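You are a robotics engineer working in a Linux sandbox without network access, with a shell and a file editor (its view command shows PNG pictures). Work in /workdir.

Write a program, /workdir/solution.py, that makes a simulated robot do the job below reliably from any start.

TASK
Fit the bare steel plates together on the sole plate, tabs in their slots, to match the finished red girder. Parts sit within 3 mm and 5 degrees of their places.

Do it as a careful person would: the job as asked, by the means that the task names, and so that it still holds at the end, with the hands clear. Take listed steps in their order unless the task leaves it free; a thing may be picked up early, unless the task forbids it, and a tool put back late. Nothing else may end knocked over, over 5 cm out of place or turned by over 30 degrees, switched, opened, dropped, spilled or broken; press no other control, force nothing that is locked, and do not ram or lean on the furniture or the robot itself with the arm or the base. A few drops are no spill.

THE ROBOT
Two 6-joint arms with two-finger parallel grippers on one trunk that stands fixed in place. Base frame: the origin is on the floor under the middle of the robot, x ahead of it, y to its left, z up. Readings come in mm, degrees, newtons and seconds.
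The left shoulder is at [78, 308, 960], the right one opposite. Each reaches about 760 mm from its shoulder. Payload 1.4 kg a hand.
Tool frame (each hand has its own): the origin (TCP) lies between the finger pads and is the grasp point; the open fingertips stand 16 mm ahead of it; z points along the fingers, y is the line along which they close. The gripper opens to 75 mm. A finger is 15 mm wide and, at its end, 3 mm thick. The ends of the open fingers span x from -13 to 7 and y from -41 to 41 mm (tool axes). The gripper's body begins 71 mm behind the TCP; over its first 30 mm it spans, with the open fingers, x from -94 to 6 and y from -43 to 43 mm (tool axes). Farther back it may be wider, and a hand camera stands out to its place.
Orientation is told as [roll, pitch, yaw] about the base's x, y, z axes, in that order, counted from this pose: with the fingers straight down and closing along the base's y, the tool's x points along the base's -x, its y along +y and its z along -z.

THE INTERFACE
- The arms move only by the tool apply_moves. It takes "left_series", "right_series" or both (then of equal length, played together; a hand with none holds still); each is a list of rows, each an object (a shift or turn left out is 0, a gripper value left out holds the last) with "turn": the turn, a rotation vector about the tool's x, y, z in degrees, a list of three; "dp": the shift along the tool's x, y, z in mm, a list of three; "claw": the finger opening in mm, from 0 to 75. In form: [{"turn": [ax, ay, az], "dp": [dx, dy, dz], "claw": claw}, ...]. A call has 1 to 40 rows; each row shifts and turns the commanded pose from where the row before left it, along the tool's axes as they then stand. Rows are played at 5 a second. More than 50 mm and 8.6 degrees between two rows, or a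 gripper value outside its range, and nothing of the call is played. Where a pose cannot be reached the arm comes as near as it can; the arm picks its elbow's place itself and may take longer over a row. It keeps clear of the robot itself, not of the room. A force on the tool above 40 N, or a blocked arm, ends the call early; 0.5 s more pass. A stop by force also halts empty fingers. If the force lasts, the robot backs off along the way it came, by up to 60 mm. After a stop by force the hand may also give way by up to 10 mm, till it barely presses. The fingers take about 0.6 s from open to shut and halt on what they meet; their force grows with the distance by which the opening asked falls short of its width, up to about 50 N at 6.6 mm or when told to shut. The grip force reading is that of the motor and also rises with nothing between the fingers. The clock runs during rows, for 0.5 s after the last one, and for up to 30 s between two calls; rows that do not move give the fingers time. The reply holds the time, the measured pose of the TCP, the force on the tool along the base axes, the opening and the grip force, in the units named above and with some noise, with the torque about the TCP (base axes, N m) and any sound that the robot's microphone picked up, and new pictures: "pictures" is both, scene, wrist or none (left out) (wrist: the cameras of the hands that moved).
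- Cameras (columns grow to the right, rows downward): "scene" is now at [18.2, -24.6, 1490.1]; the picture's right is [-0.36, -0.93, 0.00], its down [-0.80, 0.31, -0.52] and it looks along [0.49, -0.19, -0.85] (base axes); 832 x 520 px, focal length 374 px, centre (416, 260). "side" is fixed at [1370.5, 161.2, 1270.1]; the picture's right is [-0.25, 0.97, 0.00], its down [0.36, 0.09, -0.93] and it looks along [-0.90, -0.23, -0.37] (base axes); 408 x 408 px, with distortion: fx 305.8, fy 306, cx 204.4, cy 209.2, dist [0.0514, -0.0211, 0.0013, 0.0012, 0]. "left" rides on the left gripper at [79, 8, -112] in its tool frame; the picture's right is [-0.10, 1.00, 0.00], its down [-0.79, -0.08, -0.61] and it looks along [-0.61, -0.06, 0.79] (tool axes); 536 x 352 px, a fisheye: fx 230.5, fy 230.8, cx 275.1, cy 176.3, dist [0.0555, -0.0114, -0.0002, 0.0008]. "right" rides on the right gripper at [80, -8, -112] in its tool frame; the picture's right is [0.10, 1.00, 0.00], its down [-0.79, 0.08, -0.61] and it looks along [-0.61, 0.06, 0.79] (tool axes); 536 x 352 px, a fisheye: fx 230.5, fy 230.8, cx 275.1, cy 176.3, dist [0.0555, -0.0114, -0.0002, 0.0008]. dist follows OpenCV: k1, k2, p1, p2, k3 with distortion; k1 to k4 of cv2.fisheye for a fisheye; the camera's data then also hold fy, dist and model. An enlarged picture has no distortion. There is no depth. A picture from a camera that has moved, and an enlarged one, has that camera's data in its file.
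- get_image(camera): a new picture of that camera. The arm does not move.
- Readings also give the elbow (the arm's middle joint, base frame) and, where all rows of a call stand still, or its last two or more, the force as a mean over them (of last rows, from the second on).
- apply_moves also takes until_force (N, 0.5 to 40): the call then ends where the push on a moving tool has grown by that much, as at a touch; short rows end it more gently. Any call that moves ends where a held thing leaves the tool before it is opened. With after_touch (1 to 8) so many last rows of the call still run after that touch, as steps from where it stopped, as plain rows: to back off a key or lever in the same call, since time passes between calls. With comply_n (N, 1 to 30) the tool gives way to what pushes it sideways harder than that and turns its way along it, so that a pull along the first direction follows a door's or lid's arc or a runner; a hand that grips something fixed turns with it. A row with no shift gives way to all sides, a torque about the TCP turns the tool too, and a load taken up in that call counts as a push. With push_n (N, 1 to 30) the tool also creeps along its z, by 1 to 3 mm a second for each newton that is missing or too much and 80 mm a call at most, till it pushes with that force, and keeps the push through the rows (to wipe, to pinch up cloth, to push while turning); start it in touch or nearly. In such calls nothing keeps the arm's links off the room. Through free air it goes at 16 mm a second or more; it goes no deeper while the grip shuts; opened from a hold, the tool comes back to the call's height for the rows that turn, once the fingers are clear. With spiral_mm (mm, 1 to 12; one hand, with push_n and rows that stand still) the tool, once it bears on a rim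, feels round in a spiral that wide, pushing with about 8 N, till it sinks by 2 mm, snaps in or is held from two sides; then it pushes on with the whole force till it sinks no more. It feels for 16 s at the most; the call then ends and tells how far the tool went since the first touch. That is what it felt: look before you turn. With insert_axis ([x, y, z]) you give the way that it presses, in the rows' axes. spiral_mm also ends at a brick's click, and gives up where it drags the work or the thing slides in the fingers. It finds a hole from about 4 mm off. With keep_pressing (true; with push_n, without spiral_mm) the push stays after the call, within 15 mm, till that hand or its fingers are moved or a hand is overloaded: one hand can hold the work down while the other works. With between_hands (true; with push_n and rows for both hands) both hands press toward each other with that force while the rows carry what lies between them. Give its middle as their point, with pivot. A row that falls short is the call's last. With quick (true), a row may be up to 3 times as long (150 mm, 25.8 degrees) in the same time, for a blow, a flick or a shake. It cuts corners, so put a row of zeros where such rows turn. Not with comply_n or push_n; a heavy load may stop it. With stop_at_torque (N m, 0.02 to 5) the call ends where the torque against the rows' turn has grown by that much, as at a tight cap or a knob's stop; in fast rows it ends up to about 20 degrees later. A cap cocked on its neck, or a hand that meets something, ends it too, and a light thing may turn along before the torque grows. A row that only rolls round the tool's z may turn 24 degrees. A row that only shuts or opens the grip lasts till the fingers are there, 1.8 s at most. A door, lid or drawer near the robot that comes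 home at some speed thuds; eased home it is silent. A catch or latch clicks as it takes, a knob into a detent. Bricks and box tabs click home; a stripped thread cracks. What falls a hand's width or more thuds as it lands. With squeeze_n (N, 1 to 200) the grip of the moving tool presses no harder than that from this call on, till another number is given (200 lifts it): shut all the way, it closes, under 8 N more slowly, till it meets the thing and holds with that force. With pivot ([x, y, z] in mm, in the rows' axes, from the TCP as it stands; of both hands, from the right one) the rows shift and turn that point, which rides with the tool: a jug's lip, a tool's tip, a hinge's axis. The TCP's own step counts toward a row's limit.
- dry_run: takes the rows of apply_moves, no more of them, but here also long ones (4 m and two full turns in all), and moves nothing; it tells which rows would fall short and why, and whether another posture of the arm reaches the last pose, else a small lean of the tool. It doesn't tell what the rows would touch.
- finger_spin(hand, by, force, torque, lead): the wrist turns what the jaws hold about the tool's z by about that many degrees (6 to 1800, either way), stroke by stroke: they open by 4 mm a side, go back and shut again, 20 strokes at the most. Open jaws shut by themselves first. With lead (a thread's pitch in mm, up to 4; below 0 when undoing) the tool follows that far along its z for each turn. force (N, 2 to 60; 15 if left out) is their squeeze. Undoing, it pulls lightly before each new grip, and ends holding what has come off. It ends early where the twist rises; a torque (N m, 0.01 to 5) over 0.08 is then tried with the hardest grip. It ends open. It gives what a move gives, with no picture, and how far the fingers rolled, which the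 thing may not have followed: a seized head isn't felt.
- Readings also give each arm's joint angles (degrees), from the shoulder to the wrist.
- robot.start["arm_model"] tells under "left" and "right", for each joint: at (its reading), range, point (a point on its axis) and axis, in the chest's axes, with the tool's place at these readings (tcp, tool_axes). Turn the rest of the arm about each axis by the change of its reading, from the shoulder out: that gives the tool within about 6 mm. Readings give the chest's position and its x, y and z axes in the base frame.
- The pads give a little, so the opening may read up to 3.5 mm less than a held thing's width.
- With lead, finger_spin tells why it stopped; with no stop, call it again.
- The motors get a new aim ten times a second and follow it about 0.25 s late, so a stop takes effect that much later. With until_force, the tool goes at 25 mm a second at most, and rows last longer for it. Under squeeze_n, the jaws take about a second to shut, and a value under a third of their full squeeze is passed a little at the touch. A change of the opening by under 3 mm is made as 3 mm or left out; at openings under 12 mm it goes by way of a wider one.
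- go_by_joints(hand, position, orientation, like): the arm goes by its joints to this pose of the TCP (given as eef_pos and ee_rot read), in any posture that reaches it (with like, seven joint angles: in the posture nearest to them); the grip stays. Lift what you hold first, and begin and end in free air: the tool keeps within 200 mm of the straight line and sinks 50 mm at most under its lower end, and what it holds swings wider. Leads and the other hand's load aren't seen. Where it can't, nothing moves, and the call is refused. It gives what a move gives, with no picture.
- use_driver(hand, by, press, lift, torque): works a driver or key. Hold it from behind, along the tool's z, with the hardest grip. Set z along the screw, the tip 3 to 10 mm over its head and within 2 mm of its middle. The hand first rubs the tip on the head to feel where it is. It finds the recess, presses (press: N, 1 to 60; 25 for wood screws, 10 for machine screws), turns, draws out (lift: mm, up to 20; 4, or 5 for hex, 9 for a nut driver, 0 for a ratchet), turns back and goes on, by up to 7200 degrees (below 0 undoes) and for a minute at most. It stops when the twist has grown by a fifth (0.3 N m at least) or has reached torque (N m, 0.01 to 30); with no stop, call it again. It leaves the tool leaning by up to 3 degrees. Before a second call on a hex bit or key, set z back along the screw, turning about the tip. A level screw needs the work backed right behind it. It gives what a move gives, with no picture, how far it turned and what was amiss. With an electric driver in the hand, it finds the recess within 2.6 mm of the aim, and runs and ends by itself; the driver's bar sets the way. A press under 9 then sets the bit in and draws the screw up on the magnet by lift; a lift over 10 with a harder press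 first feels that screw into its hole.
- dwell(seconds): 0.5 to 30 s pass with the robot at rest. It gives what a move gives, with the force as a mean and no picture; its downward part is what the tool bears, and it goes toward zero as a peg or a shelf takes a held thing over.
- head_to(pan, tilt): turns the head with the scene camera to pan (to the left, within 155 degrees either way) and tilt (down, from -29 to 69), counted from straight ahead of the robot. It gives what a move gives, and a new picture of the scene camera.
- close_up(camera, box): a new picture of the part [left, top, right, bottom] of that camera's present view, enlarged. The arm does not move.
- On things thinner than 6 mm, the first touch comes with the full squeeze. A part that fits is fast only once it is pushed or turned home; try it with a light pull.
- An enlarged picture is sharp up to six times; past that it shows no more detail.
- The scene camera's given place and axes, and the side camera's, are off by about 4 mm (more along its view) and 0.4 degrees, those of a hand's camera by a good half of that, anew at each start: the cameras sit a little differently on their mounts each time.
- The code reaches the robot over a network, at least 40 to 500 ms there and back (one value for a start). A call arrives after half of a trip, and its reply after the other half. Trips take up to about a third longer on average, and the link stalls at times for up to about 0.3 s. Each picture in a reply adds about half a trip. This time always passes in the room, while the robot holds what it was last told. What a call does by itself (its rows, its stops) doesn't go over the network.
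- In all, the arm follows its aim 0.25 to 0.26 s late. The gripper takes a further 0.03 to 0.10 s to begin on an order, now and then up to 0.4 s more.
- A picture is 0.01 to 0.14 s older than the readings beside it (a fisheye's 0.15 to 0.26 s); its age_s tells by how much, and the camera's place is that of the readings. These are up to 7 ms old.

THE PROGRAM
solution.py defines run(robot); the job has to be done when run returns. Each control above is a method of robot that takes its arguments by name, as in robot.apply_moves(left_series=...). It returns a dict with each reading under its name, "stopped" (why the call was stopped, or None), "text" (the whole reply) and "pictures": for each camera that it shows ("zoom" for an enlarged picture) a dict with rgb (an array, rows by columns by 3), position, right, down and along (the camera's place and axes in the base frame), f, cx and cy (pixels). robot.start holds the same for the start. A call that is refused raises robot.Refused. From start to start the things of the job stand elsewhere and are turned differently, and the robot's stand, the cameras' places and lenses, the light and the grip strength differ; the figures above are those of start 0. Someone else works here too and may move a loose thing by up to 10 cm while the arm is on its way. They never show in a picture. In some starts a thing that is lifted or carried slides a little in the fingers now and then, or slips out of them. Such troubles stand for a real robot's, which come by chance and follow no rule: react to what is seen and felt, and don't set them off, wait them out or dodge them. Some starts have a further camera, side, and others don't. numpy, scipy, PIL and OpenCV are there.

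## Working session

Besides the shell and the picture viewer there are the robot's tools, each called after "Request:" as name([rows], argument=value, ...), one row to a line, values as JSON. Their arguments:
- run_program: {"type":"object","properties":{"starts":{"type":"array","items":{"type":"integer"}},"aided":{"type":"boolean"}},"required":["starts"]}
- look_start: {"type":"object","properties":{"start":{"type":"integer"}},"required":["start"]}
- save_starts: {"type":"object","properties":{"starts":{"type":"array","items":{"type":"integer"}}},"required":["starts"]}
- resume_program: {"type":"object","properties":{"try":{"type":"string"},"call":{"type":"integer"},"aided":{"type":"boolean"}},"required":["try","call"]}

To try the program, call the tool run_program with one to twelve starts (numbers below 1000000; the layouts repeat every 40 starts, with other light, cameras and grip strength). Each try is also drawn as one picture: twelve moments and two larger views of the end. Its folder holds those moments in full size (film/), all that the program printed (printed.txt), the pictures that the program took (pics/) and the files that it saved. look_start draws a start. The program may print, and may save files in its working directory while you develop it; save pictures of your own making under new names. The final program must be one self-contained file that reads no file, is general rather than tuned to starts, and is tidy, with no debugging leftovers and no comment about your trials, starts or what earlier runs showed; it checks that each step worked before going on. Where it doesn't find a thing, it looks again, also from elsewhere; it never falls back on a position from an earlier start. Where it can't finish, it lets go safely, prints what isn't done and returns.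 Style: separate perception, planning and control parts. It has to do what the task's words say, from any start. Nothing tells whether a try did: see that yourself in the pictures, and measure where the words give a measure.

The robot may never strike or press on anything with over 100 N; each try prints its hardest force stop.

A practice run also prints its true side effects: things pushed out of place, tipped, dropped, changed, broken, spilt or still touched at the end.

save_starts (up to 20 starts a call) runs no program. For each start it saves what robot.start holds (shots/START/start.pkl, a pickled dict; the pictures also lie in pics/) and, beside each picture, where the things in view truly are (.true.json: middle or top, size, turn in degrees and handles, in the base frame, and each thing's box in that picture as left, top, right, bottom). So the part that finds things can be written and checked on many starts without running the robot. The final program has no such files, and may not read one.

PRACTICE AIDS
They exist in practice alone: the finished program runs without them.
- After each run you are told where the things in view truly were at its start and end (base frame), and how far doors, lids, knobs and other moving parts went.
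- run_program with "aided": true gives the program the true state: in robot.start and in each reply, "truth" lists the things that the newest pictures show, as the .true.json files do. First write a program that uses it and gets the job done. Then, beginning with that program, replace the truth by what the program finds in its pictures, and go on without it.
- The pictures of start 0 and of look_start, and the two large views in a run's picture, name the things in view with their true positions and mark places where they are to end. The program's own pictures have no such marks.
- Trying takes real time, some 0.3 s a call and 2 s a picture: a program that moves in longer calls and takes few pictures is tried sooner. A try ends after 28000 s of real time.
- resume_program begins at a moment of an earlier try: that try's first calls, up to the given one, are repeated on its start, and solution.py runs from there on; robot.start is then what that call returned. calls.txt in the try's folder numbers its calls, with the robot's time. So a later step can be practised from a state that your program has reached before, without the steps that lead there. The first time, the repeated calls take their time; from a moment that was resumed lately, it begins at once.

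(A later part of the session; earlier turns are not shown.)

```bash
        plate, place = self.plate, self.target.local
        plate.parent, plate.local = self.support, place
        self.worker.let_go()
        views = [self.worker.look(self.support), *self.side_views()]
        fit = Fit(views, [plate], self.scene.bodies(), {plate: (1.5, 1.5, 1.5, 3, 1.5, 3)})
        DBG('RESULT',plate.shape.name,offset(place,plate.local),['%.2f'%fit.support(view=v) for v in views])
        if fit.support() < GOOD_SUPPORT or (self.support and not is_seated(plate, place)):
            raise Trouble(f"the {plate.shape.name} did not stay in its place")


EOF
cat > ../src/80_job.py <<'EOF'
# ---------------------------------------------------------------------------
# The job
# ---------------------------------------------------------------------------

ATTEMPTS = 5


class Job:
    """Surveys the bench, brings the sole plate within reach and fits the plates in order."""

    def __init__(self, robot):
        self.arms = {side: Arm(robot, side) for side in ("left", "right")}
        self.surveyor = Surveyor(robot)
        self.scene = self.planner = self.sites = None
        self.workers = {}
        self.fitted = {}

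    def prepare(self):
        for arm in self.arms.values():
            arm.go_home_by_joints()
        self.scene = self.surveyor.survey()
        self.workers = {side: Worker(arm, self.scene) for side, arm in self.arms.items()}
        self.planner = TransferPlanner(self.scene, {side: arm.calibration for side, arm in self.arms.items()})
        for worker in self.workers.values():
            self.persist(worker.calibrate)

    def persist(self, step, *arguments):
        """Does a step; after a trouble it clears the hands, looks at the bench anew and tries again."""
        for attempt in range(ATTEMPTS):
            try:
                if attempt:
                    self.take_stock()
                return step(*arguments)
            except Trouble as trouble:
                print(f"Trouble: {trouble}.")
        raise Trouble("a step failed too often")

    def take_stock(self):
        for worker in self.workers.values():
            worker.withdraw()
        busy = [arm.load for arm in self.arms.values()] + list(self.fitted.values())
        for body in self.surveyor.update(self.scene, [plate for plate in self.scene.plates if plate not in busy]):
            raise Trouble(f"the {body.shape.name} is not to be found")

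    def employ(self, side):
        """The worker of this side and the other one, who goes home first."""
        other = self.workers["left" if side == "right" else "right"]
        other.go_home()
        return self.workers[side], other

    def bring_sole_within_reach(self):
        self.sites = self.sites or SitePlanner(self.planner)
        for _ in range(8):
            stroke = self.sites.next_stroke()
            if stroke is None:
                break
            DBG('===== stroke',stroke.side,stroke.point,stroke.relief,desc(stroke.grasp.tool),twist(stroke.path[-1]))
            worker, _ = self.employ(stroke.side)
            worker.pull(stroke)
            worker.go_home()
            if self.surveyor.update(self.scene, []):
                raise Trouble("the sole plate is not to be found")
        self.scene.sole.local = self.sites.better_way_round()

    def fill(self, index):
        """Carries a plate to the place with this index, by way of the bench if it needs another grasp."""
        shape, place = PLACES[index]
        plates = [plate for plate in self.scene.plates if plate.shape is shape and plate not in self.fitted.values()]
        for _ in range(4):
            for plate in plates:
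                if plate.parent is self.scene.sole and is_seated(plate, place):
                    self.fitted[index] = plate
                    return
            holder = next((worker for worker in self.workers.values() if worker.arm.load), None)
            if holder:
                transfer = self.planner.onward_transfer(holder.arm.load, holder.arm.side, holder.grasp, place)
            else:
                transfer = self.planner.next_transfer(plates, [later for like, later in PLACES[index:] if like is shape])
            DBG('=====',shape.name,transfer.side,desc(transfer.grasp.tool),transfer.grasp.width,'sole' if transfer.target.parent else twist(transfer.target.local))
            worker, watcher = self.employ(transfer.side)
            if not holder:
                worker.pick(transfer.plate, transfer.grasp)
            Insertion(worker, watcher, transfer.target).run()
        raise Trouble(f"the {shape.name} did not get to its place")

    def build(self):
        self.prepare()
        self.persist(self.bring_sole_within_reach)
        for index in range(len(PLACES)):
            self.persist(self.fill, index)
        for worker in self.workers.values():
            worker.go_home()


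def run(robot):
    job = Job(robot)
    try:
        job.build()
    except (Trouble, robot.Refused) as trouble:
        print(f"Stopping: {trouble}.")
    missing = [shape.name for index, (shape, _) in enumerate(PLACES) if index not in job.fitted]
    print("Not fitted: " + ", ".join(missing) + "." if missing else "The girder is complete.")
EOF
python3 - <<'EOF'
from ed import *
sub('35_hand_eye.py','FINGER_BOX = [185, 70, 365, 250]\n','FINGER_BOX = [185, 70, 365, 250]\nLOAD_BOX = [195, 20, 355, 180]\n')
sub('60_arm.py','''    def grip(self, opening):
''','''    def grip(self, opening):
        self.is_shut = opening == 0
''','''        self.load = None
        self.restart_from(self.read())
''','''        self.load, self.is_shut = None, False
        self.restart_from(self.read())
''')
sub('50_plan.py','''def reach_costs(''','''def is_seated(plate, place):
    misses = [offset(variant, plate.local) for variant in equivalents(plate.shape, place)]
    return any(np.abs(miss[:3]).max() < 2.5 and np.abs(miss[3:]).max() < 11 for miss in misses)


def reach_costs(''')
sub('70_work.py','''        self.grasp = None
        self.home_view = None
''','''        self.grasp = self.source = self.home_view = None
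''')
EOF
cat > dbg.py <<'EOF'


import pickle,time,traceback,resource
np.set_printoptions(precision=1,suppress=True,linewidth=200)
def desc(T): return np.r_[T[:3,3],Rotation.from_matrix((T@FINGERS_DOWN)[:3,:3]).as_euler('xyz',degrees=True)]
LOG={};OUT=open('out.txt','w');CALL=[0]
_print=print
def DBG(*a): _print(*a,file=OUT,flush=True)
def print(*a): _print(*a);DBG('!!!',*a)
_take=Arm.take_reply
def take(s,reply):
    _take(s,reply);h=s.side
    LOG[CALL[0]]=dict(tag='move',hand=h,cmd=s.command.copy(),aim=s.aim.copy(),give=s.give.copy(),trim=s.trim.copy(),heading=s.heading.copy(),state=s.calibration.state.copy(),reply={k:v for k,v in reply.items() if k not in('pictures','text')})
    A=s.kinematics.forward(s.aim)[0]
    DBG(CALL[0],h[0],desc(s.hand.local),'err',wrapped(desc(s.read())-desc(A)),'F',reply[h+'_contact_force'],'w',s.opening,reply['stopped'] or '',*['!!! %s'%reply[k] for k in reply if 'reach' in k or 'sound' in k or 'heard' in k])
Arm.take_reply=take
_vi=View.__init__
def vi(s,p,c):
    _vi(s,p,c);s.n=CALL[0];LOG[s.n]=dict(tag='pic',cam=c.local.copy(),hand=c.parent.local.copy())
View.__init__=vi
_fi=Fit.__init__
def fi(s,views,bodies,blockers,*a,**k):
    _fi(s,views,bodies,blockers,*a,**k)
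    for v in views: LOG[v.n].update(world=v.camera.world.copy(),bodies=[(b.shape.name,b.world.copy()) for b in blockers])
Fit.__init__=fi
_lh=locate_hand
def locate_hand(view,*a,**k):
    h=view.camera.parent;h0=h.local;F=_lh(view,*a,**k)
    DBG(view.n,'  look jump',wrapped(desc(h.local)-desc(h0)),round(F.support(),2),int(F.count()));return F
class Counted:
    def __init__(s,r): s.r=r;s.start=r.start;s.Refused=r.Refused
    def __getattr__(s,n):
        def f(**k):
            CALL[0]+=1;return getattr(s.r,n)(**k)
        return f
_run=run
def run(robot):
    t=time.time()
    try: _run(Counted(robot))
    except Exception: DBG('!!!',traceback.format_exc());raise
    finally:
        DBG('END real %.0f cpu %.0f MB %d'%(time.time()-t,time.process_time(),resource.getrusage(0).ru_maxrss//1024));pickle.dump(LOG,open('log.pkl','wb'))
EOF
cat > mk.sh <<'EOF'
#!/bin/bash
cd /workdir
if [ "$1" = final ]; then cat src/[0-8]*.py | grep -v '^ *DBG(' > solution.py; else cat src/[0-8]*.py dev/dbg.py $1 > solution.py; fi
python3 -m py_compile solution.py && wc -l solution.py; rm -rf __pycache__
EOF
chmod +x mk.sh; bash mk.sh; python3 - <<'EOF'
from lib import *
st=shot(0)
for h in('left','right'):
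    k=Kinematics(st,h);o=np.sign(k.base[1]);H=fingertips_at(k.base + (175, 165 * o, 10), -12 * o, 30);print(k.base,k.slack(H),k.joints(H),k.limits.T)
EOF
```

```text
1999 solution.py
[ 60.1 300.  960. ] 56.33121944718319 [-55.02 -16.17 118.01  65.47  62.59 -63.9 ] [[-148.    -88.     21.79  -88.      2.   -118.  ]
 [ 173.    118.    175.     88.    178.    118.  ]]
[  60.1 -300.   960. ] 56.295821444622725 [-55.06 -16.17 118.    65.48  62.58 -63.95] [[-148.    -88.     21.76  -88.      2.   -118.  ]
 [ 173.    118.    175.     88.    178.    118.  ]]
```

Request:
run_program(starts=[40,45,76,52])

```text
start 40: the program ran to its end; ended at 813 s after 511 calls; force stops 0; side effects: none; picture: runs/013_start40/film.png
truly, at the start (base frame, mm): sole plate middle [615.0, -201.0, 745.0], turned -180.0 degrees; slotted web middle [650.0, -440.0, 787.0], turned -90.0 degrees; stiffener middle [550.0, 200.0, 780.0], turned 0.0 degrees; stiffener middle [550.0, 150.0, 780.0], turned 0.0 degrees; stiffener middle [550.0, 50.0, 780.0], turned 0.0 degrees; girder end plate middle [550.0, 250.0, 793.0], turned 0.0 degrees; girder end plate middle [550.0, 100.0, 793.0], turned 0.0 degrees; flange plate middle [435.0, -130.0, 765.0], turned -90.0 degrees; purlin cleat middle [500.0, -415.0, 777.0], turned 0.0 degrees; purlin cleat middle [500.0, -465.0, 777.0], turned 0.0 degrees; slotted gusset middle [500.0, -365.0, 771.0], turned 0.0 degrees; slotted gusset middle [500.0, -515.0, 771.0], turned 0.0 degrees
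truly, at the end (base frame, mm): sole plate middle [542.0, -143.0, 745.0], turned 89.0 degrees; slotted web middle [541.0, -142.0, 780.0], turned -91.0 degrees; stiffener middle [542.0, -82.0, 782.0], turned -1.0 degrees; stiffener middle [540.0, -202.0, 782.0], turned -1.0 degrees; stiffener middle [541.0, -142.0, 782.0], turned -1.0 degrees; girder end plate middle [544.0, -28.0, 786.0], turned -1.0 degrees; girder end plate middle [539.0, -257.0, 786.0], turned -1.0 degrees; flange plate middle [541.0, -143.0, 817.0], turned 88.0 degrees; purlin cleat middle [538.0, -224.0, 843.0], turned -2.0 degrees; purlin cleat middle [543.0, -63.0, 843.0], turned -2.0 degrees; slotted gusset middle [539.0, -204.0, 843.0], turned -93.0 degrees; slotted gusset middle [542.0, -83.0, 843.0], turned 88.0 degrees
The girder is complete.

start 45: the program ran to its end; ended at 335 s after 270 calls; force stops 0; side effects: gd sole0 is still touched; picture: runs/013_start45/film.png
truly, at the start (base frame, mm): sole plate middle [624.0, 58.0, 745.0], turned -73.0 degrees; slotted web middle [650.0, -240.0, 787.0], turned -90.0 degrees; stiffener middle [550.0, 400.0, 780.0], turned 0.0 degrees; stiffener middle [550.0, 350.0, 780.0], turned 0.0 degrees; stiffener middle [550.0, 250.0, 780.0], turned 0.0 degrees; girder end plate middle [550.0, 450.0, 793.0], turned 0.0 degrees; girder end plate middle [550.0, 300.0, 793.0], turned 0.0 degrees; flange plate middle [435.0, 70.0, 765.0], turned -90.0 degrees; purlin cleat middle [500.0, -215.0, 777.0], turned 0.0 degrees; purlin cleat middle [500.0, -265.0, 777.0], turned 0.0 degrees; slotted gusset middle [500.0, -165.0, 771.0], turned 0.0 degrees; slotted gusset middle [500.0, -315.0, 771.0], turned 0.0 degrees
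truly, at the end (base frame, mm): sole plate middle [624.0, 58.0, 745.0], turned -73.0 degrees; slotted web middle [650.0, -240.0, 787.0], turned -90.0 degrees; stiffener middle [550.0, 400.0, 780.0], turned 0.0 degrees; stiffener middle [550.0, 350.0, 780.0], turned 0.0 degrees; stiffener middle [550.0, 250.0, 780.0], turned 0.0 degrees; girder end plate middle [550.0, 450.0, 793.0], turned 0.0 degrees; girder end plate middle [550.0, 300.0, 793.0], turned 0.0 degrees; flange plate middle [435.0, 70.0, 765.0], turned -90.0 degrees; purlin cleat middle [500.0, -215.0, 777.0], turned 0.0 degrees; purlin cleat middle [500.0, -265.0, 777.0], turned 0.0 degrees; slotted gusset middle [500.0, -165.0, 771.0], turned 0.0 degrees; slotted gusset middle [500.0, -315.0, 771.0], turned 0.0 degrees; finished girder middle [850.0, 50.0, 806.0], turned -102.0 degrees; sample sign middle [889.0, 300.0, 777.0], turned -90.0 degrees
Trouble: the fingers do not get down around the sole plate.
Trouble: the fingers do not get down around the sole plate.
Trouble: the fingers do not get down around the sole plate.
Trouble: the fingers do not get down around the sole plate.
Trouble: the fingers do not get down around the sole plate.
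Stopping: a step failed too often.
Not fitted: web, stiffener, stiffener, stiffener, flange plate, end plate, end plate, cleat, gusset, cleat, gusset.

start 76: the program ran to its end; ended at 637 s after 379 calls; force stops 0; side effects: none; picture: runs/013_start76/film.png
truly, at the start (base frame, mm): sole plate middle [434.0, -100.0, 745.0], turned -77.0 degrees; slotted web middle [500.0, -390.0, 787.0], turned -90.0 degrees; stiffener middle [400.0, 250.0, 780.0], turned 0.0 degrees; stiffener middle [400.0, 200.0, 780.0], turned 0.0 degrees; stiffener middle [400.0, 100.0, 780.0], turned 0.0 degrees; girder end plate middle [400.0, 300.0, 793.0], turned 0.0 degrees; girder end plate middle [400.0, 150.0, 793.0], turned 0.0 degrees; flange plate middle [285.0, -80.0, 765.0], turned -90.0 degrees; purlin cleat middle [350.0, -365.0, 777.0], turned 0.0 degrees; purlin cleat middle [350.0, -415.0, 777.0], turned 0.0 degrees; slotted gusset middle [350.0, -315.0, 771.0], turned 0.0 degrees; slotted gusset middle [350.0, -465.0, 771.0], turned 0.0 degrees
truly, at the end (base frame, mm): sole plate middle [434.0, -100.0, 745.0], turned -77.0 degrees; slotted web middle [434.0, -99.0, 780.0], turned -77.0 degrees; stiffener middle [433.0, -99.0, 782.0], turned 13.0 degrees; stiffener middle [420.0, -41.0, 782.0], turned 13.0 degrees; stiffener middle [447.0, -158.0, 782.0], turned 13.0 degrees; girder end plate middle [408.0, 11.0, 786.0], turned 13.0 degrees; girder end plate middle [460.0, -211.0, 786.0], turned 13.0 degrees; flange plate middle [433.0, -99.0, 817.0], turned 103.0 degrees; purlin cleat middle [450.0, -172.0, 843.0], turned 13.0 degrees; purlin cleat middle [415.0, -22.0, 843.0], turned 13.0 degrees; slotted gusset middle [436.0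, -149.0, 869.0], turned -77.0 degrees; slotted gusset middle [419.0, -41.0, 843.0], turned 102.0 degrees
Trouble: stopped in row 8 (right hand): the held thing left the tool; the commanded pose is now the measured one.
Trouble: the right hand has no hold of the plate.
Trouble: stopped in row 7 (right hand): the held thing left the tool; the commanded pose is now the measured one.
Trouble: the right hand has no hold of the plate.
Trouble: no hand can bring the gusset to its place.
Stopping: a step failed too often.
Not fitted: gusset.

start 52: the program ran to its end; ended at 272 s after 128 calls; force stops 1, the hardest at 40 N; side effects: none; picture: runs/013_start52/film.png
truly, at the start (base frame, mm): sole plate middle [564.0, -148.0, 745.0], turned -52.0 degrees; slotted web middle [600.0, -440.0, 787.0], turned -90.0 degrees; stiffener middle [500.0, 200.0, 780.0], turned 0.0 degrees; stiffener middle [500.0, 150.0, 780.0], turned 0.0 degrees; stiffener middle [500.0, 50.0, 780.0], turned 0.0 degrees; girder end plate middle [500.0, 250.0, 793.0], turned 0.0 degrees; girder end plate middle [500.0, 100.0, 793.0], turned 0.0 degrees; flange plate middle [384.0, -136.0, 765.0], turned -94.0 degrees; purlin cleat middle [450.0, -415.0, 777.0], turned 0.0 degrees; purlin cleat middle [450.0, -465.0, 777.0], turned 0.0 degrees; slotted gusset middle [450.0, -365.0, 771.0], turned 0.0 degrees; slotted gusset middle [450.0, -515.0, 771.0], turned 0.0 degrees
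truly, at the end (base frame, mm): sole plate middle [512.0, -140.0, 745.0], turned -80.0 degrees; slotted web middle [645.0, -444.0, 757.0], turned -89.0 degrees; stiffener middle [500.0, 200.0, 780.0], turned 0.0 degrees; stiffener middle [500.0, 150.0, 780.0], turned 0.0 degrees; stiffener middle [500.0, 50.0, 780.0], turned 0.0 degrees; girder end plate middle [500.0, 250.0, 793.0], turned 0.0 degrees; girder end plate middle [500.0, 100.0, 793.0], turned 0.0 degrees; flange plate middle [384.0, -136.0, 765.0], turned -94.0 degrees; purlin cleat middle [450.0, -415.0, 777.0], turned 0.0 degrees; purlin cleat middle [450.0, -465.0, 777.0], turned 0.0 degrees; slotted gusset middle [450.0, -365.0, 771.0], turned 0.0 degrees; slotted gusset middle [450.0, -515.0, 771.0], turned 0.0 degrees
Trouble: stopped in row 3 (right hand): the force on the tool passed its limit at 40 N (the readings are from after the stop); the commanded pose is now the measured one.
Trouble: stopped in row 5 (right hand): the held thing left the tool; the commanded pose is now the measured one.
Trouble: the right hand has no hold of the plate.
Trouble: the web is not to be found.
Trouble: the web is not to be found.
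Trouble: the web is not to be found.
Stopping: a step failed too often.
Not fitted: web, stiffener, stiffener, stiffener, flange plate, end plate, end plate, cleat, gusset, cleat, gusset.
```

```bash
cd /workdir; for d in runs/013_*; do echo $d; grep -E "=====|RESULT|!!!|END|^now|Error|File" $d/out.txt | cut -c1-150; done
```

```text
runs/013_start40
now 7702.46902452336 target 22.251060402432874 [ 550.  -127.5  739.7    0.     0.    82.5]
===== stroke right (-123.75, -28, 0) 0 [-123.8  -31.6   18.1    0.   -15.    90. ] [ 605.9 -139.9  739.7    0.     0.   -55.8]
now 1181.2431234277046 target 22.251060402432874 [ 550.  -127.5  739.7    0.     0.    82.5]
===== stroke right (123.75, -28, 0) 8 [123.8 -33.7  17.6   0.  -42.   90. ] [ 541.7 -149.3  739.7   -0.    -0.   -92.5]
now 25.840175517394158 target 22.251060402432874 [ 550.  -127.5  739.7    0.     0.    82.5]
===== web right [-30.    8.3  72.3  -0.  -40.  -90. ] 53 sole
RESULT web [ 0.  -0.1  0.  -0.1 -0.1  0. ] ['0.71', '0.59']
===== stiffener right [-29.3   0.   52.7   0.  -40.    0. ] 6.0 sole
RESULT stiffener [-0.4 -0.3 -0.  -0.3  0.2  0.2] ['0.64', '0.52']
===== stiffener right [-28.9   0.   48.4   0.  -60.    0. ] 6.0 sole
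RESULT stiffener [ 0.  -0.  -0.  -0.   0.1 -0.2] ['0.71', '0.66']
===== stiffener left [-35.3   0.   52.7   0.  -40.    0. ] 6.0 sole
RESULT stiffener [-0.5  0.6  0.   0.   0.2 -0.1] ['0.58', '0.62']
===== flange plate right [16.  0. 10.  0.  0.  0.] 58 sole
RESULT flange plate [ 0.   0.   0.   0.1  0.  -0.2] ['0.75', '0.76']
===== end plate right [-51.3   0.   80.3   0.  -40.    0. ] 6.0 sole
RESULT end plate [ 0.2 -0.6 -0.1 -0.2 -0.  -0.1] ['0.70', '0.62']
===== end plate left [-49.    0.   81.9   0.  -30.    0. ] 6.0 sole
RESULT end plate [ 0.1  0.4 -0.2 -0.   0.1  0.1] ['0.50', '0.78']
===== cleat right [-16.5   0.   49.4   0.  -20.    0. ] 6.0 sole
RESULT cleat [ 0.4 -0.5  0.  -0.4 -0.  -0.3] ['0.68', '0.53']
===== gusset right [ -5.3   0.   41.3   0.  -40.    0. ] 6.0 sole
RESULT gusset [-0.3  0.1  0.   0.4  0.1 -0.1] ['0.79', '0.59']
===== cleat right [-16.5   0.   49.4   0.  -20.    0. ] 6.0 sole
RESULT cleat [-0.5 -0.3 -0.  -0.2  0.4  0.1] ['0.70', '0.58']
===== gusset right [ 36.2   0.   41.8   0.  -10.    0. ] 6.0 sole
RESULT gusset [ 1.1 -0.6 -0.1 -1.3 -0.2 -1.1] ['0.66', '0.79']
!!! The girder is complete.
END real 1169 cpu 119 MB 273
runs/013_start45
now 1369.7862088526613 target 31.556301261829592 [540.    3.6 741.1   0.    0.   82.5]
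===== stroke right (-123.75, 28, 0) 8 [-123.8   33.4   17.9    0.   -36.   -90. ] [561.2  21.7 741.1   0.    0.   74.1]
!!! Trouble: the fingers do not get down around the sole plate.
now 1369.5237659841923 target 31.556301261829592 [540.    3.6 741.1   0.    0.   82.5]
===== stroke right (-123.75, 28, 0) 8 [-123.8   33.4   17.9    0.   -36.   -90. ] [561.2  21.8 741.1   0.    0.   74.1]
!!! Trouble: the fingers do not get down around the sole plate.
now 1369.1299662905922 target 31.556301261829592 [540.    3.6 741.1   0.    0.   82.5]
===== stroke right (-123.75, 28, 0) 8 [-123.8   33.4   17.9    0.   -36.   -90. ] [561.2  21.8 741.1  -0.    0.   74.1]
!!! Trouble: the fingers do not get down around the sole plate.
now 1368.5980006122986 target 31.556301261829592 [540.    3.6 741.1   0.    0.   82.5]
===== stroke right (-123.75, 28, 0) 8 [-123.8   33.4   17.9    0.   -36.   -90. ] [561.2  21.8 741.1  -0.    0.   74.1]
!!! Trouble: the fingers do not get down around the sole plate.
now 1368.7774397291194 target 31.556301261829592 [540.    3.6 741.1   0.    0.   82.5]
===== stroke right (-123.75, 28, 0) 8 [-123.8   33.4   17.9    0.   -36.   -90. ] [561.2  21.8 741.1  -0.    0.   74.1]
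!!! Trouble: the fingers do not get down around the sole plate.
!!! Stopping: a step failed too often.
!!! Not fitted: web, stiffener, stiffener, stiffener, flange plate, end plate, end plate, cleat, gusset, cleat, gusset.
END real 469 cpu 79 MB 286
runs/013_start52
now 33.75741990587752 target 15.649786265298394 [ 520.  -118.9  737.9    0.     0.   -75. ]
===== stroke right (-123.75, -28, 0) 0 [-123.8  -23.2   18.2    0.   -28.   -90. ] [ 518.1 -126.5  737.9   -0.     0.   102.5]
!!! Trouble: stopped in row 3 (right hand): the force on the tool passed its limit at 40 N (the readings are from after the stop); the commanded pose 
now 36.1711754768567 target 15.649786265298394 [ 520.  -118.9  737.9    0.     0.   -75. ]
===== stroke right (-85, 29.25, 0) 8 [-81.4  29.2  18.1   0.  -15.  180. ] [ 523.1 -138.9  737.9   -0.     0.    96. ]
now 15.847560840792461 target 15.649786265298394 [ 520.  -118.9  737.9    0.     0.   -75. ]
===== web right [-30.    6.   73.9   0.  -30.  -90. ] 53 sole
!!! Trouble: stopped in row 5 (right hand): the held thing left the tool; the commanded pose is now the measured one.
===== web right [-30.1   6.3  76.3   0.1 -30.5 -90. ] 53 sole
!!! Trouble: the right hand has no hold of the plate.
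!!! Trouble: the web is not to be found.
!!! Trouble: the web is not to be found.
!!! Trouble: the web is not to be found.
!!! Stopping: a step failed too often.
!!! Not fitted: web, stiffener, stiffener, stiffener, flange plate, end plate, end plate, cleat, gusset, cleat, gusset.
END real 351 cpu 65 MB 290
runs/013_start76
now 11.2193756010348 target 11.532749436608029 [430.  -99.3 744.1   0.    0.  -75. ]
===== web right [  7.5   0.   70.4   0.  -20.    0. ] 6.0 sole
RESULT web [-0.1  0.   0.2  0.  -0.1  0. ] ['0.67', '0.54']
===== stiffener left [-31.    0.   54.3   0.  -30.    0. ] 6.0 sole
RESULT stiffener [ 0.1  0.5 -0.1  0.1  0.2  0.2] ['0.42', '0.55']
===== stiffener right [-32.5   0.   55.4   0.  -20.    0. ] 6.0 sole
RESULT stiffener [-0.3 -0.7 -0.3 -0.6 -0.1 -0.2] ['0.64', '0.58']
===== stiffener left [-32.5   0.   55.4   0.  -20.    0. ] 6.0 sole
RESULT stiffener [ 0.3  0.4  0.   0.1 -0.3 -0.1] ['0.44', '0.62']
===== flange plate right [16.  0. 10.  0.  0.  0.] 58 sole
RESULT flange plate [ 0.   0.  -0.2 -0.3 -0.  -0.1] ['0.71', '0.68']
===== end plate right [-51.3   0.   80.3   0.  -40.    0. ] 6.0 sole
RESULT end plate [ 0.1 -1.  -0.2 -0.5 -0.1  0.1] ['0.58', '0.58']
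===== end plate left [-49.    0.   81.9   0.  -30.    0. ] 6.0 sole
RESULT end plate [-0.1  0.2  0.   0.2  0.1  0.1] ['0.57', '0.78']
===== cleat right [-16.5   0.   49.4   0.  -20.    0. ] 6.0 sole
RESULT cleat [-0.4  0.1  0.2  0.2  0.4  0.7] ['0.65', '0.47']
===== gusset right [ -5.3   0.   41.3   0.  -40.    0. ] 6.0 sole
RESULT gusset [-0.   0.4  0.1  0.3  0.1 -0.6] ['0.68', '0.68']
===== cleat right [-16.5   0.   49.4   0.  -20.    0. ] 6.0 sole
RESULT cleat [-0.2  0.1 -0.1  0.   0.2  0.2] ['0.68', '0.55']
===== gusset right [ -9.    0.   41.9   0.  -30.    0. ] 6.0 sole
!!! Trouble: stopped in row 8 (right hand): the held thing left the tool; the commanded pose is now the measured one.
===== gusset right [ -8.4   0.3  43.2   0.4 -30.5  -0.1] 6.0 sole
!!! Trouble: the right hand has no hold of the plate.
===== gusset right [ -9.    0.   41.9   0.  -30.    0. ] 6.0 sole
!!! Trouble: stopped in row 7 (right hand): the held thing left the tool; the commanded pose is now the measured one.
===== gusset right [-13.    0.2  47.6  -0.  -35.3  -0.4] 6.0 sole
!!! Trouble: the right hand has no hold of the plate.
!!! Trouble: no hand can bring the gusset to its place.
!!! Stopping: a step failed too often.
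!!! Not fitted: gusset.
END real 851 cpu 116 MB 276
```

```bash
cd /workdir; wc -l src/*; ls runs | tail -20; cat src/80_job.py
```

```text
  108 src/00_head.py
  222 src/10_shapes.py
  218 src/20_vision.py
   16 src/25_scene.py
  199 src/30_survey.py
   69 src/35_hand_eye.py
  110 src/40_kin.py
  276 src/50_plan.py
  173 src/55_site.py
  140 src/60_arm.py
  324 src/70_work.py
  102 src/80_job.py
 1957 total
010_start28
010_start36
011_start1
011_start36
012_start0
012_start10
012_start11
012_start12
012_start13
012_start2
012_start3
012_start4
012_start5
012_start6
012_start8
012_start9
013_start40
013_start45
013_start52
013_start76
# ---------------------------------------------------------------------------
# The job
# ---------------------------------------------------------------------------

ATTEMPTS = 5


class Job:
    """Surveys the bench, brings the sole plate within reach and fits the plates in order."""

    def __init__(self, robot):
        self.arms = {side: Arm(robot, side) for side in ("left", "right")}
        self.surveyor = Surveyor(robot)
        self.scene = self.planner = self.sites = None
        self.workers = {}
        self.fitted = {}

    def prepare(self):
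        for arm in self.arms.values():
            arm.go_home_by_joints()
        self.scene = self.surveyor.survey()
        self.workers = {side: Worker(arm, self.scene) for side, arm in self.arms.items()}
        self.planner = TransferPlanner(self.scene, {side: arm.calibration for side, arm in self.arms.items()})
        for worker in self.workers.values():
            self.persist(worker.calibrate)

    def persist(self, step, *arguments):
        """Does a step; after a trouble it clears the hands, looks at the bench anew and tries again."""
        for attempt in range(ATTEMPTS):
            try:
                if attempt:
                    self.take_stock()
                return step(*arguments)
            except Trouble as trouble:
                print(f"Trouble: {trouble}.")
        raise Trouble("a step failed too often")

    def take_stock(self):
        for worker in self.workers.values():
            worker.withdraw()
        busy = [arm.load for arm in self.arms.values()] + list(self.fitted.values())
        for body in self.surveyor.update(self.scene, [plate for plate in self.scene.plates if plate not in busy]):
            raise Trouble(f"the {body.shape.name} is not to be found")

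    def employ(self, side):
        """The worker of this side and the other one, who goes home first."""
        other = self.workers["left" if side == "right" else "right"]
        other.go_home()
        return self.workers[side], other

    def bring_sole_within_reach(self):
        self.sites = self.sites or SitePlanner(self.planner)
        for _ in range(8):
            stroke = self.sites.next_stroke()
            if stroke is None:
                break
            DBG('===== stroke',stroke.side,stroke.point,stroke.relief,desc(stroke.grasp.tool),twist(stroke.path[-1]))
            worker, _ = self.employ(stroke.side)
            worker.pull(stroke)
            worker.go_home()
            if self.surveyor.update(self.scene, []):
                raise Trouble("the sole plate is not to be found")
        self.scene.sole.local = self.sites.better_way_round()

    def fill(self, index):
        """Carries a plate to the place with this index, by way of the bench if it needs another grasp."""
        shape, place = PLACES[index]
        plates = [plate for plate in self.scene.plates if plate.shape is shape and plate not in self.fitted.values()]
        for _ in range(4):
            for plate in plates:
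                if plate.parent is self.scene.sole and is_seated(plate, place):
                    self.fitted[index] = plate
                    return
            holder = next((worker for worker in self.workers.values() if worker.arm.load), None)
            if holder:
                transfer = self.planner.onward_transfer(holder.arm.load, holder.arm.side, holder.grasp, place)
            else:
                transfer = self.planner.next_transfer(plates, [later for like, later in PLACES[index:] if like is shape])
            DBG('=====',shape.name,transfer.side,desc(transfer.grasp.tool),transfer.grasp.width,'sole' if transfer.target.parent else twist(transfer.target.local))
            worker, watcher = self.employ(transfer.side)
            if not holder:
                worker.pick(transfer.plate, transfer.grasp)
            Insertion(worker, watcher, transfer.target).run()
        raise Trouble(f"the {shape.name} did not get to its place")

    def build(self):
        self.prepare()
        self.persist(self.bring_sole_within_reach)
        for index in range(len(PLACES)):
            self.persist(self.fill, index)
        for worker in self.workers.values():
            worker.go_home()


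def run(robot):
    job = Job(robot)
    try:
        job.build()
    except (Trouble, robot.Refused) as trouble:
        print(f"Stopping: {trouble}.")
    missing = [shape.name for index, (shape, _) in enumerate(PLACES) if index not in job.fitted]
    print("Not fitted: " + ", ".join(missing) + "." if missing else "The girder is complete.")
```

```bash
cd /workdir; cat src/70_work.py
```

```text
# ---------------------------------------------------------------------------
# Control: one arm at work
# ---------------------------------------------------------------------------

FINGERTIP = np.array([0.0, 0.0, 14.0])


class Worker:
    """Moves an arm about the scene by what its camera sees, and takes hold of things."""

    def __init__(self, arm, scene):
        self.arm, self.scene = arm, scene
        self.at_home = True
        self.grasp = self.source = self.home_view = None

    def go(self, goal):
        arm = self.arm
        self.at_home, self.home_view = False, None
        arm.follow(plan_route(arm.calibration, arm.calibration.tool(arm.aim), goal, hand_spheres(arm.opening, arm.load),
                              self.scene.bodies(arm.load), self.scene.bench_height))

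    def go_home(self):
        if not self.at_home:
            self.go(self.arm.calibration.tool(self.arm.kinematics.joints(self.arm.home)))
            self.at_home = True

    def view(self, box=None):
        view = self.arm.view(box)
        mask_fingers(view, self.arm.opening)
        return view

    def look(self, support, swing=0):
        """Finds the hand's true pose from a picture of a support and what stands on it."""
        arm, view = self.arm, self.view()
        self.check_grip()
        expected = arm.hand.local
        for turn, shift in ((swing, 0), (swing + 3, 0), (swing + 3, 8)):
            if locate_hand(view, self.scene.landmarks(support), self.scene.bodies(), turn, shift).support() > GOOD_SUPPORT:
                arm.calibration.learn(arm.joints, arm.hand.local)
                return view
            arm.hand.local = expected
        raise Trouble(f"the {arm.side} hand's camera does not show the {support.shape.name if support else 'bench'} where it was")

    def calibrate(self):
        """Finds the camera's place on the hand, and the joints' offsets with the arm bent and stretched."""
        arm = self.arm
        shoulder, sole = arm.kinematics.base, self.scene.sole.local[:3, 3]
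        way = unit((sole - shoulder) * (1, 1, 0))
        for distance, height, tilt in ((340, 175, 15), (540, 150, 30)):
            point = np.r_[(shoulder + distance * way)[:2], sole[2] + height]
            self.go(above(arm.calibration, fingertips_at(point, np.degrees(np.arctan2(way[1], way[0])), tilt), 10))
            if tilt < 20:
                given = arm.camera.local
                if calibrate_mount(arm.view(FINGER_BOX), arm.opening) < 0.5:
                    arm.camera.local = given
            self.look(None, swing=8)
        self.go_home()

    def watch(self, points, support, other_arm):
        """An enlarged picture of the points from the home pose, with the camera located by the support, or None."""
        hand, bodies = self.arm.hand, self.scene.bodies()
        if self.home_view is None:
            self.home_view = self.view()
            mask_other_hand(self.home_view, other_arm.hand.local, other_arm.opening)
            locate_hand(self.home_view, self.scene.landmarks(), bodies, 4)
        box = self.home_view.box_around(points)
        if box is None:
            return None
        view, landmarks, mount = self.view(box), self.scene.landmarks(support), self.arm.camera.local
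        mask_other_hand(view, other_arm.hand.local, other_arm.opening)
        before = hand.local
        search(view, landmarks, bodies, hand, mount @ poses(lattice((0, 0, 0, 1, 1, 0), 0.08)) @ inverse(mount))
        fit = Fit([view], landmarks, bodies, {hand: (3, 3, 3, 0.5, 0.5, 0.5)}, (6, 4, 2))
        DBG(view.n,'  watch',box,offset(before,hand.local),'%.2f'%fit.support(),int(fit.count()))
        if fit.support() > GOOD_SUPPORT and fit.count() > 60:
            return view
        hand.local = before
        return None

    def settle(self, goal, support, tolerance, tries=4):
        """Corrects the tool's place until the camera finds it near enough to the goal."""
        for attempt in range(tries):
            self.look(support)
            self.arm.accept_position()
            miss = goal[:3, 3] - self.arm.hand.local[:3, 3]
            if np.linalg.norm(miss * (1, 1, 0.5)) < tolerance or attempt == tries - 1:
                return
            self.arm.move(goal)

    def check_grip(self):
        if self.grasp and abs(self.arm.opening - self.grasp.width) > 3:
            self.grasp = None
            raise Trouble(f"the {self.arm.side} hand has no hold of the plate")

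    def take_hold(self, body, grasp):
        """Lowers the open fingers around a body and shuts them."""
        arm, scene = self.arm, self.scene
        support = body if body is scene.sole else body.parent
        arm.grip(grasp.opening)
        self.go(above(arm.calibration, body.world @ grasp.tool, 55))
        view = self.look(support, swing=5)
        if body is not support:
            doubt = (2, 1, 0.1, 0.5, 0.1, 1) if support else (3, 3, 0.1, 0.5, 0.1, 3)
            fit = Fit([view], [body], scene.bodies(), {body: doubt})
            DBG('   seen %.2f'%fit.support(),int(fit.count()))
            if fit.support() < 0.3:
                raise Trouble(f"the {body.shape.name} is not where it was")
        tool = body.world @ grasp.tool
        depth = body.shape.high[2] - apply(grasp.tool, FINGERTIP)[2]
        tight = grasp.opening - grasp.width < 8
        near = raised(tool, depth + 8)
        arm.accept_position()
        for _ in range(5):
            arm.move(near)
            self.settle(near, support, 1.3 if tight else 4)
            arm.move(raised(tool, -1.0 * tight), speed=20 if tight else 30)
            self.look(support)
            if arm.hand.local[2, 3] - tool[2, 3] < min(0.6 * depth + 1, 6):
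                break
        else:
            raise Trouble(f"the fingers do not get down around the {body.shape.name}")
        if not tight and np.linalg.norm((arm.hand.local - tool)[:3, 3]) > 1.8:
            arm.accept_position()
            arm.move(tool)
        arm.grip(0)
        self.grasp = grasp
        return self.look(support)

    def pick(self, plate, grasp):
        arm = self.arm
        view = self.take_hold(plate, grasp)
        Fit([view], [plate], self.scene.bodies(), {plate: (1, 1, 0.1, 2, 0.1, 1)})
        self.source = Node(local=plate.local, parent=plate.parent)
        plate.hang_on(arm.hand)
        DBG('   grasp dev',offset(inverse(grasp.tool),plate.local))
        arm.load = plate
        arm.accept_position()
        arm.move(arm.hand.local, raised(arm.hand.local, RACK_LIFT), speed=25)
        self.check_grip()

    def let_go(self):
        """Opens the fingers without disturbing what they hold, and lifts them clear."""
        arm, opening = self.arm, self.grasp.opening
        arm.relax()
        self.grasp = None
        arm.grip(opening)
        arm.move(raised(arm.hand.local, 15), above(arm.calibration, arm.hand.local, 38), speed=30)

    def pull(self, stroke):
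        """Slides the sole plate by a stroke, steering by where the hand has got to."""
        arm, sole = self.arm, self.scene.sole
        goal = apply(stroke.path[-1], stroke.point)
        self.take_hold(sole, stroke.grasp)
        arm.accept_position()
        tool = inverse(sole.local) @ arm.hand.local
        remaining, stalls = np.inf, 0
        while stalls < 3:
            way = goal - apply(sole.local, stroke.point)
            stalls += np.linalg.norm(way) > remaining - 1
            remaining = np.linalg.norm(way)
            DBG('   pull',twist(sole.local),way)
            if remaining < 1.5:
                break
            site, rows, length = sole.local, [], min(remaining + stalls, 35)
            for _ in range(count := int(length / 6) + 1):
                shift, turn, force = slide(stroke.point, unit(way) @ site[:3, :3], stroke.relief)
                site = site @ pose(shift * length / count, turn * length / count)
                rows += arm.rows_toward(site @ tool, 70, site[:3, :3] @ force, FINGERTIP)
            arm.play(rows + rest(1))
            self.check_grip()
            site = arm.hand.local @ inverse(tool)
            sole.local = level_pose(*apply(site, stroke.point)[:2], sole.local[2, 3], yaw_of(site)) @ pose(np.negative(stroke.point))
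        self.let_go()

    def withdraw(self):
        """Gets the hand clear after a trouble, with the plate if it still holds one."""
        arm = self.arm
        if arm.load and not self.grasp:
            arm.load.parent, arm.load.local = self.source.parent, self.source.local
            arm.relax()
        if self.at_home:
            return
        if not arm.load:
            self.grasp = None
            arm.relax()
            if arm.is_shut:
                arm.grip(min(max(arm.opening + 5, 13), 75))
        height = PLUMB_LIFT[arm.load.shape] + 20 if arm.load else 35
        arm.move(raised(arm.hand.local, 15), above(arm.calibration, arm.hand.local, height), speed=30)
        self.go_home()


# ---------------------------------------------------------------------------
# Control: setting a plate into its slots
# ---------------------------------------------------------------------------

MOUTH = {WEB: 9, STIFFENER: 31.3, FLANGE: 5.4, END_PLATE: 9, CLEAT: 5.4, GUSSET: 19.1}
LAP_TOP = {STIFFENER: 64, GUSSET: 52}
TOUCH = 2.0  # newtons


class Insertion:
    """Brings the plate in a worker's hand to a target, while the other hand's camera watches from the side.

    Heights count from the target: at top the plate enters the notch of the plate that it crosses,
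    and at mouth its own tabs or notch begin to guide it.
    """

    def __init__(self, worker, watcher, target):
        self.worker, self.watcher, self.target = worker, watcher, target
        self.arm, self.scene, self.plate, self.support = worker.arm, worker.scene, worker.arm.load, target.parent
        shape = self.plate.shape
        self.mouth = MOUTH[shape] if self.support else 0
        self.top = LAP_TOP.get(shape, self.mouth) if self.support else 0
        self.outward = np.sign(target.local[:3, 3] @ target.local[:3, 1]) if shape is END_PLATE and self.support else 0

    def tool_for(self, x=0.0, y=0.0, z=0.0, turn=ZERO):
        return self.target.world @ pose((x, y, z), turn) @ inverse(self.plate.local)

    def miss(self):
        self.worker.look(self.support)
        DBG('   miss',offset(self.target.world, self.plate.world))
        return offset(self.target.world, self.plate.world)

    def rows(self, goal, press, push=ZERO):
        """Rows to a goal while the plate's foot presses down and pushes along the target's axes."""
        force = self.target.world[:3, :3] @ push - UP * press
        return self.arm.rows_toward(goal, 25, force, self.plate.local[:3, 3])

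    def side_views(self):
        around = np.vstack([self.plate.corners(18), apply(self.target.world, lattice((60, 60, 0), 60) - UP * 25)])
        view = self.watcher.watch(around, self.support, self.arm)
        return [view] if view else []

    def measure_load(self, swing=0):
        views = [self.worker.look(self.support, swing), self.worker.view(LOAD_BOX), *self.side_views()]
        if locate_load(views, self.plate, self.scene.bodies()) < 0.3:
            raise Trouble(f"the {self.plate.shape.name} is not clearly seen in the fingers")
        if self.arm.calibration.slack(np.array([self.tool_for(), self.tool_for(z=self.mouth + 3)])).min() < -1:
            raise Trouble(f"the {self.plate.shape.name} cannot reach its place as it is held")

    def swing(self):
        """How far the plate has to swing in its own plane for the arm to lift it over the plate that it crosses."""
        angles = (0, 6, -6, 12, -12, 18, -18) if self.top > self.mouth else (0,)
        return max(angles, key=lambda angle: min(8, self.arm.calibration.slack(self.tool_for(z=self.top + 8, turn=(0, angle, 0)))))

    def run(self):
        over = self.tool_for(y=self.outward * 28, z=self.top + 7, turn=(0, self.swing(), 0))
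        self.worker.go(above(self.arm.calibration, over, 22))
        self.measure_load(swing=5)
        self.arm.accept_position()
        for attempt in range(5):
            if self.lower(attempt > 0) and self.engage() and self.seat():
                return self.release()
            self.arm.move(raised(self.arm.hand.local, 4), speed=25)
        raise Trouble(f"the {self.plate.shape.name} does not go into its slots")

    def lower(self, measure_again):
        """Lines the plate up over the target and lowers it to the mouth of its slots."""
        swing = self.swing()

        def hover():
            return self.tool_for(y=self.outward * 5, z=self.top + 6 + abs(swing) / 3, turn=(0, swing, 0))

        self.arm.move(hover(), speed=30)
        if measure_again:
            self.measure_load()
        self.worker.settle(hover(), self.support, 1.7 if self.support else 4)
        if self.top > self.mouth:
            self.arm.move(self.tool_for(z=self.top - 10, turn=(0, swing * 0.6, 0)), speed=25)
            if self.miss()[2] > self.top - 4:
                return False
            self.arm.move(self.tool_for(z=self.mouth + 6), speed=25)
            if abs(self.miss()[0]) > 1.5:
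                self.arm.accept_position()
                self.arm.move(self.tool_for(z=self.mouth + 5), speed=25)
        rows = self.rows(self.tool_for(z=self.mouth + 4), 0) + self.rows(self.tool_for(z=self.mouth - 2.5), 0) + rest(1)
        self.arm.play(rows + self.rows(self.tool_for(z=self.mouth - 2.5), TOUCH if self.support else 0.5) + rest(1))
        return True

    def engage(self):
        """Nudges the plate toward its slots, pressing lightly, until it drops in."""
        if not self.support:
            return True
        for nudge in range(5):
            miss = self.miss()
            if abs(miss[0]) > 4 or abs(miss[1]) > 5:
                return False
            if miss[2] < self.mouth - 2.5:
                return True
            if nudge == 4:
                return False
            push = -unit(miss[:3] * (0.5, 1, 0)) * (0.9 + 0.3 * nudge)
            rows = self.rows(self.tool_for(z=self.mouth - 1), TOUCH, push / 2)
            for share, press, yaw in ((1, TOUCH, 0), (1, TOUCH, 1), (1, TOUCH, -1), (0, 2 * TOUCH, 0.7), (0, 2 * TOUCH, 0)):
                rows += self.rows(self.tool_for(z=self.mouth - 1, turn=(0, 0, yaw - miss[5] / 2)), press, push * share)
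            self.arm.play(rows + rest(1))

    def seat(self):
        """Presses the plate home, rocking it if it binds."""
        if not self.support:
            return self.miss()[2] < 2
        for attempt in range(4):
            rock = np.array([(1, 0, 1), (-1, 1, -1), (0, -1, 0)]) * (1 + attempt / 2) if attempt else []
            self.arm.play([row for turn in (*rock, ZERO) for row in self.rows(self.tool_for(turn=turn), TOUCH + attempt)] + rest(1))
            miss = self.miss()
            if np.abs(miss[:2]).max() > 3.5:
                return False
            if miss[2] + abs(np.radians(miss[4])) * self.plate.shape.high[0] / 2 < 1.6 + 0.3 * attempt:
                return True
        return False

    def release(self):
        """Lets go of the plate and checks that it stays at the target."""
        plate, place = self.plate, self.target.local
        plate.parent, plate.local = self.support, place
        self.worker.let_go()
        views = [self.worker.look(self.support), *self.side_views()]
        fit = Fit(views, [plate], self.scene.bodies(), {plate: (1.5, 1.5, 1.5, 3, 1.5, 3)})
        DBG('RESULT',plate.shape.name,offset(place,plate.local),['%.2f'%fit.support(view=v) for v in views])
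        if fit.support() < GOOD_SUPPORT or (self.support and not is_seated(plate, place)):
            raise Trouble(f"the {plate.shape.name} did not stay in its place")
```

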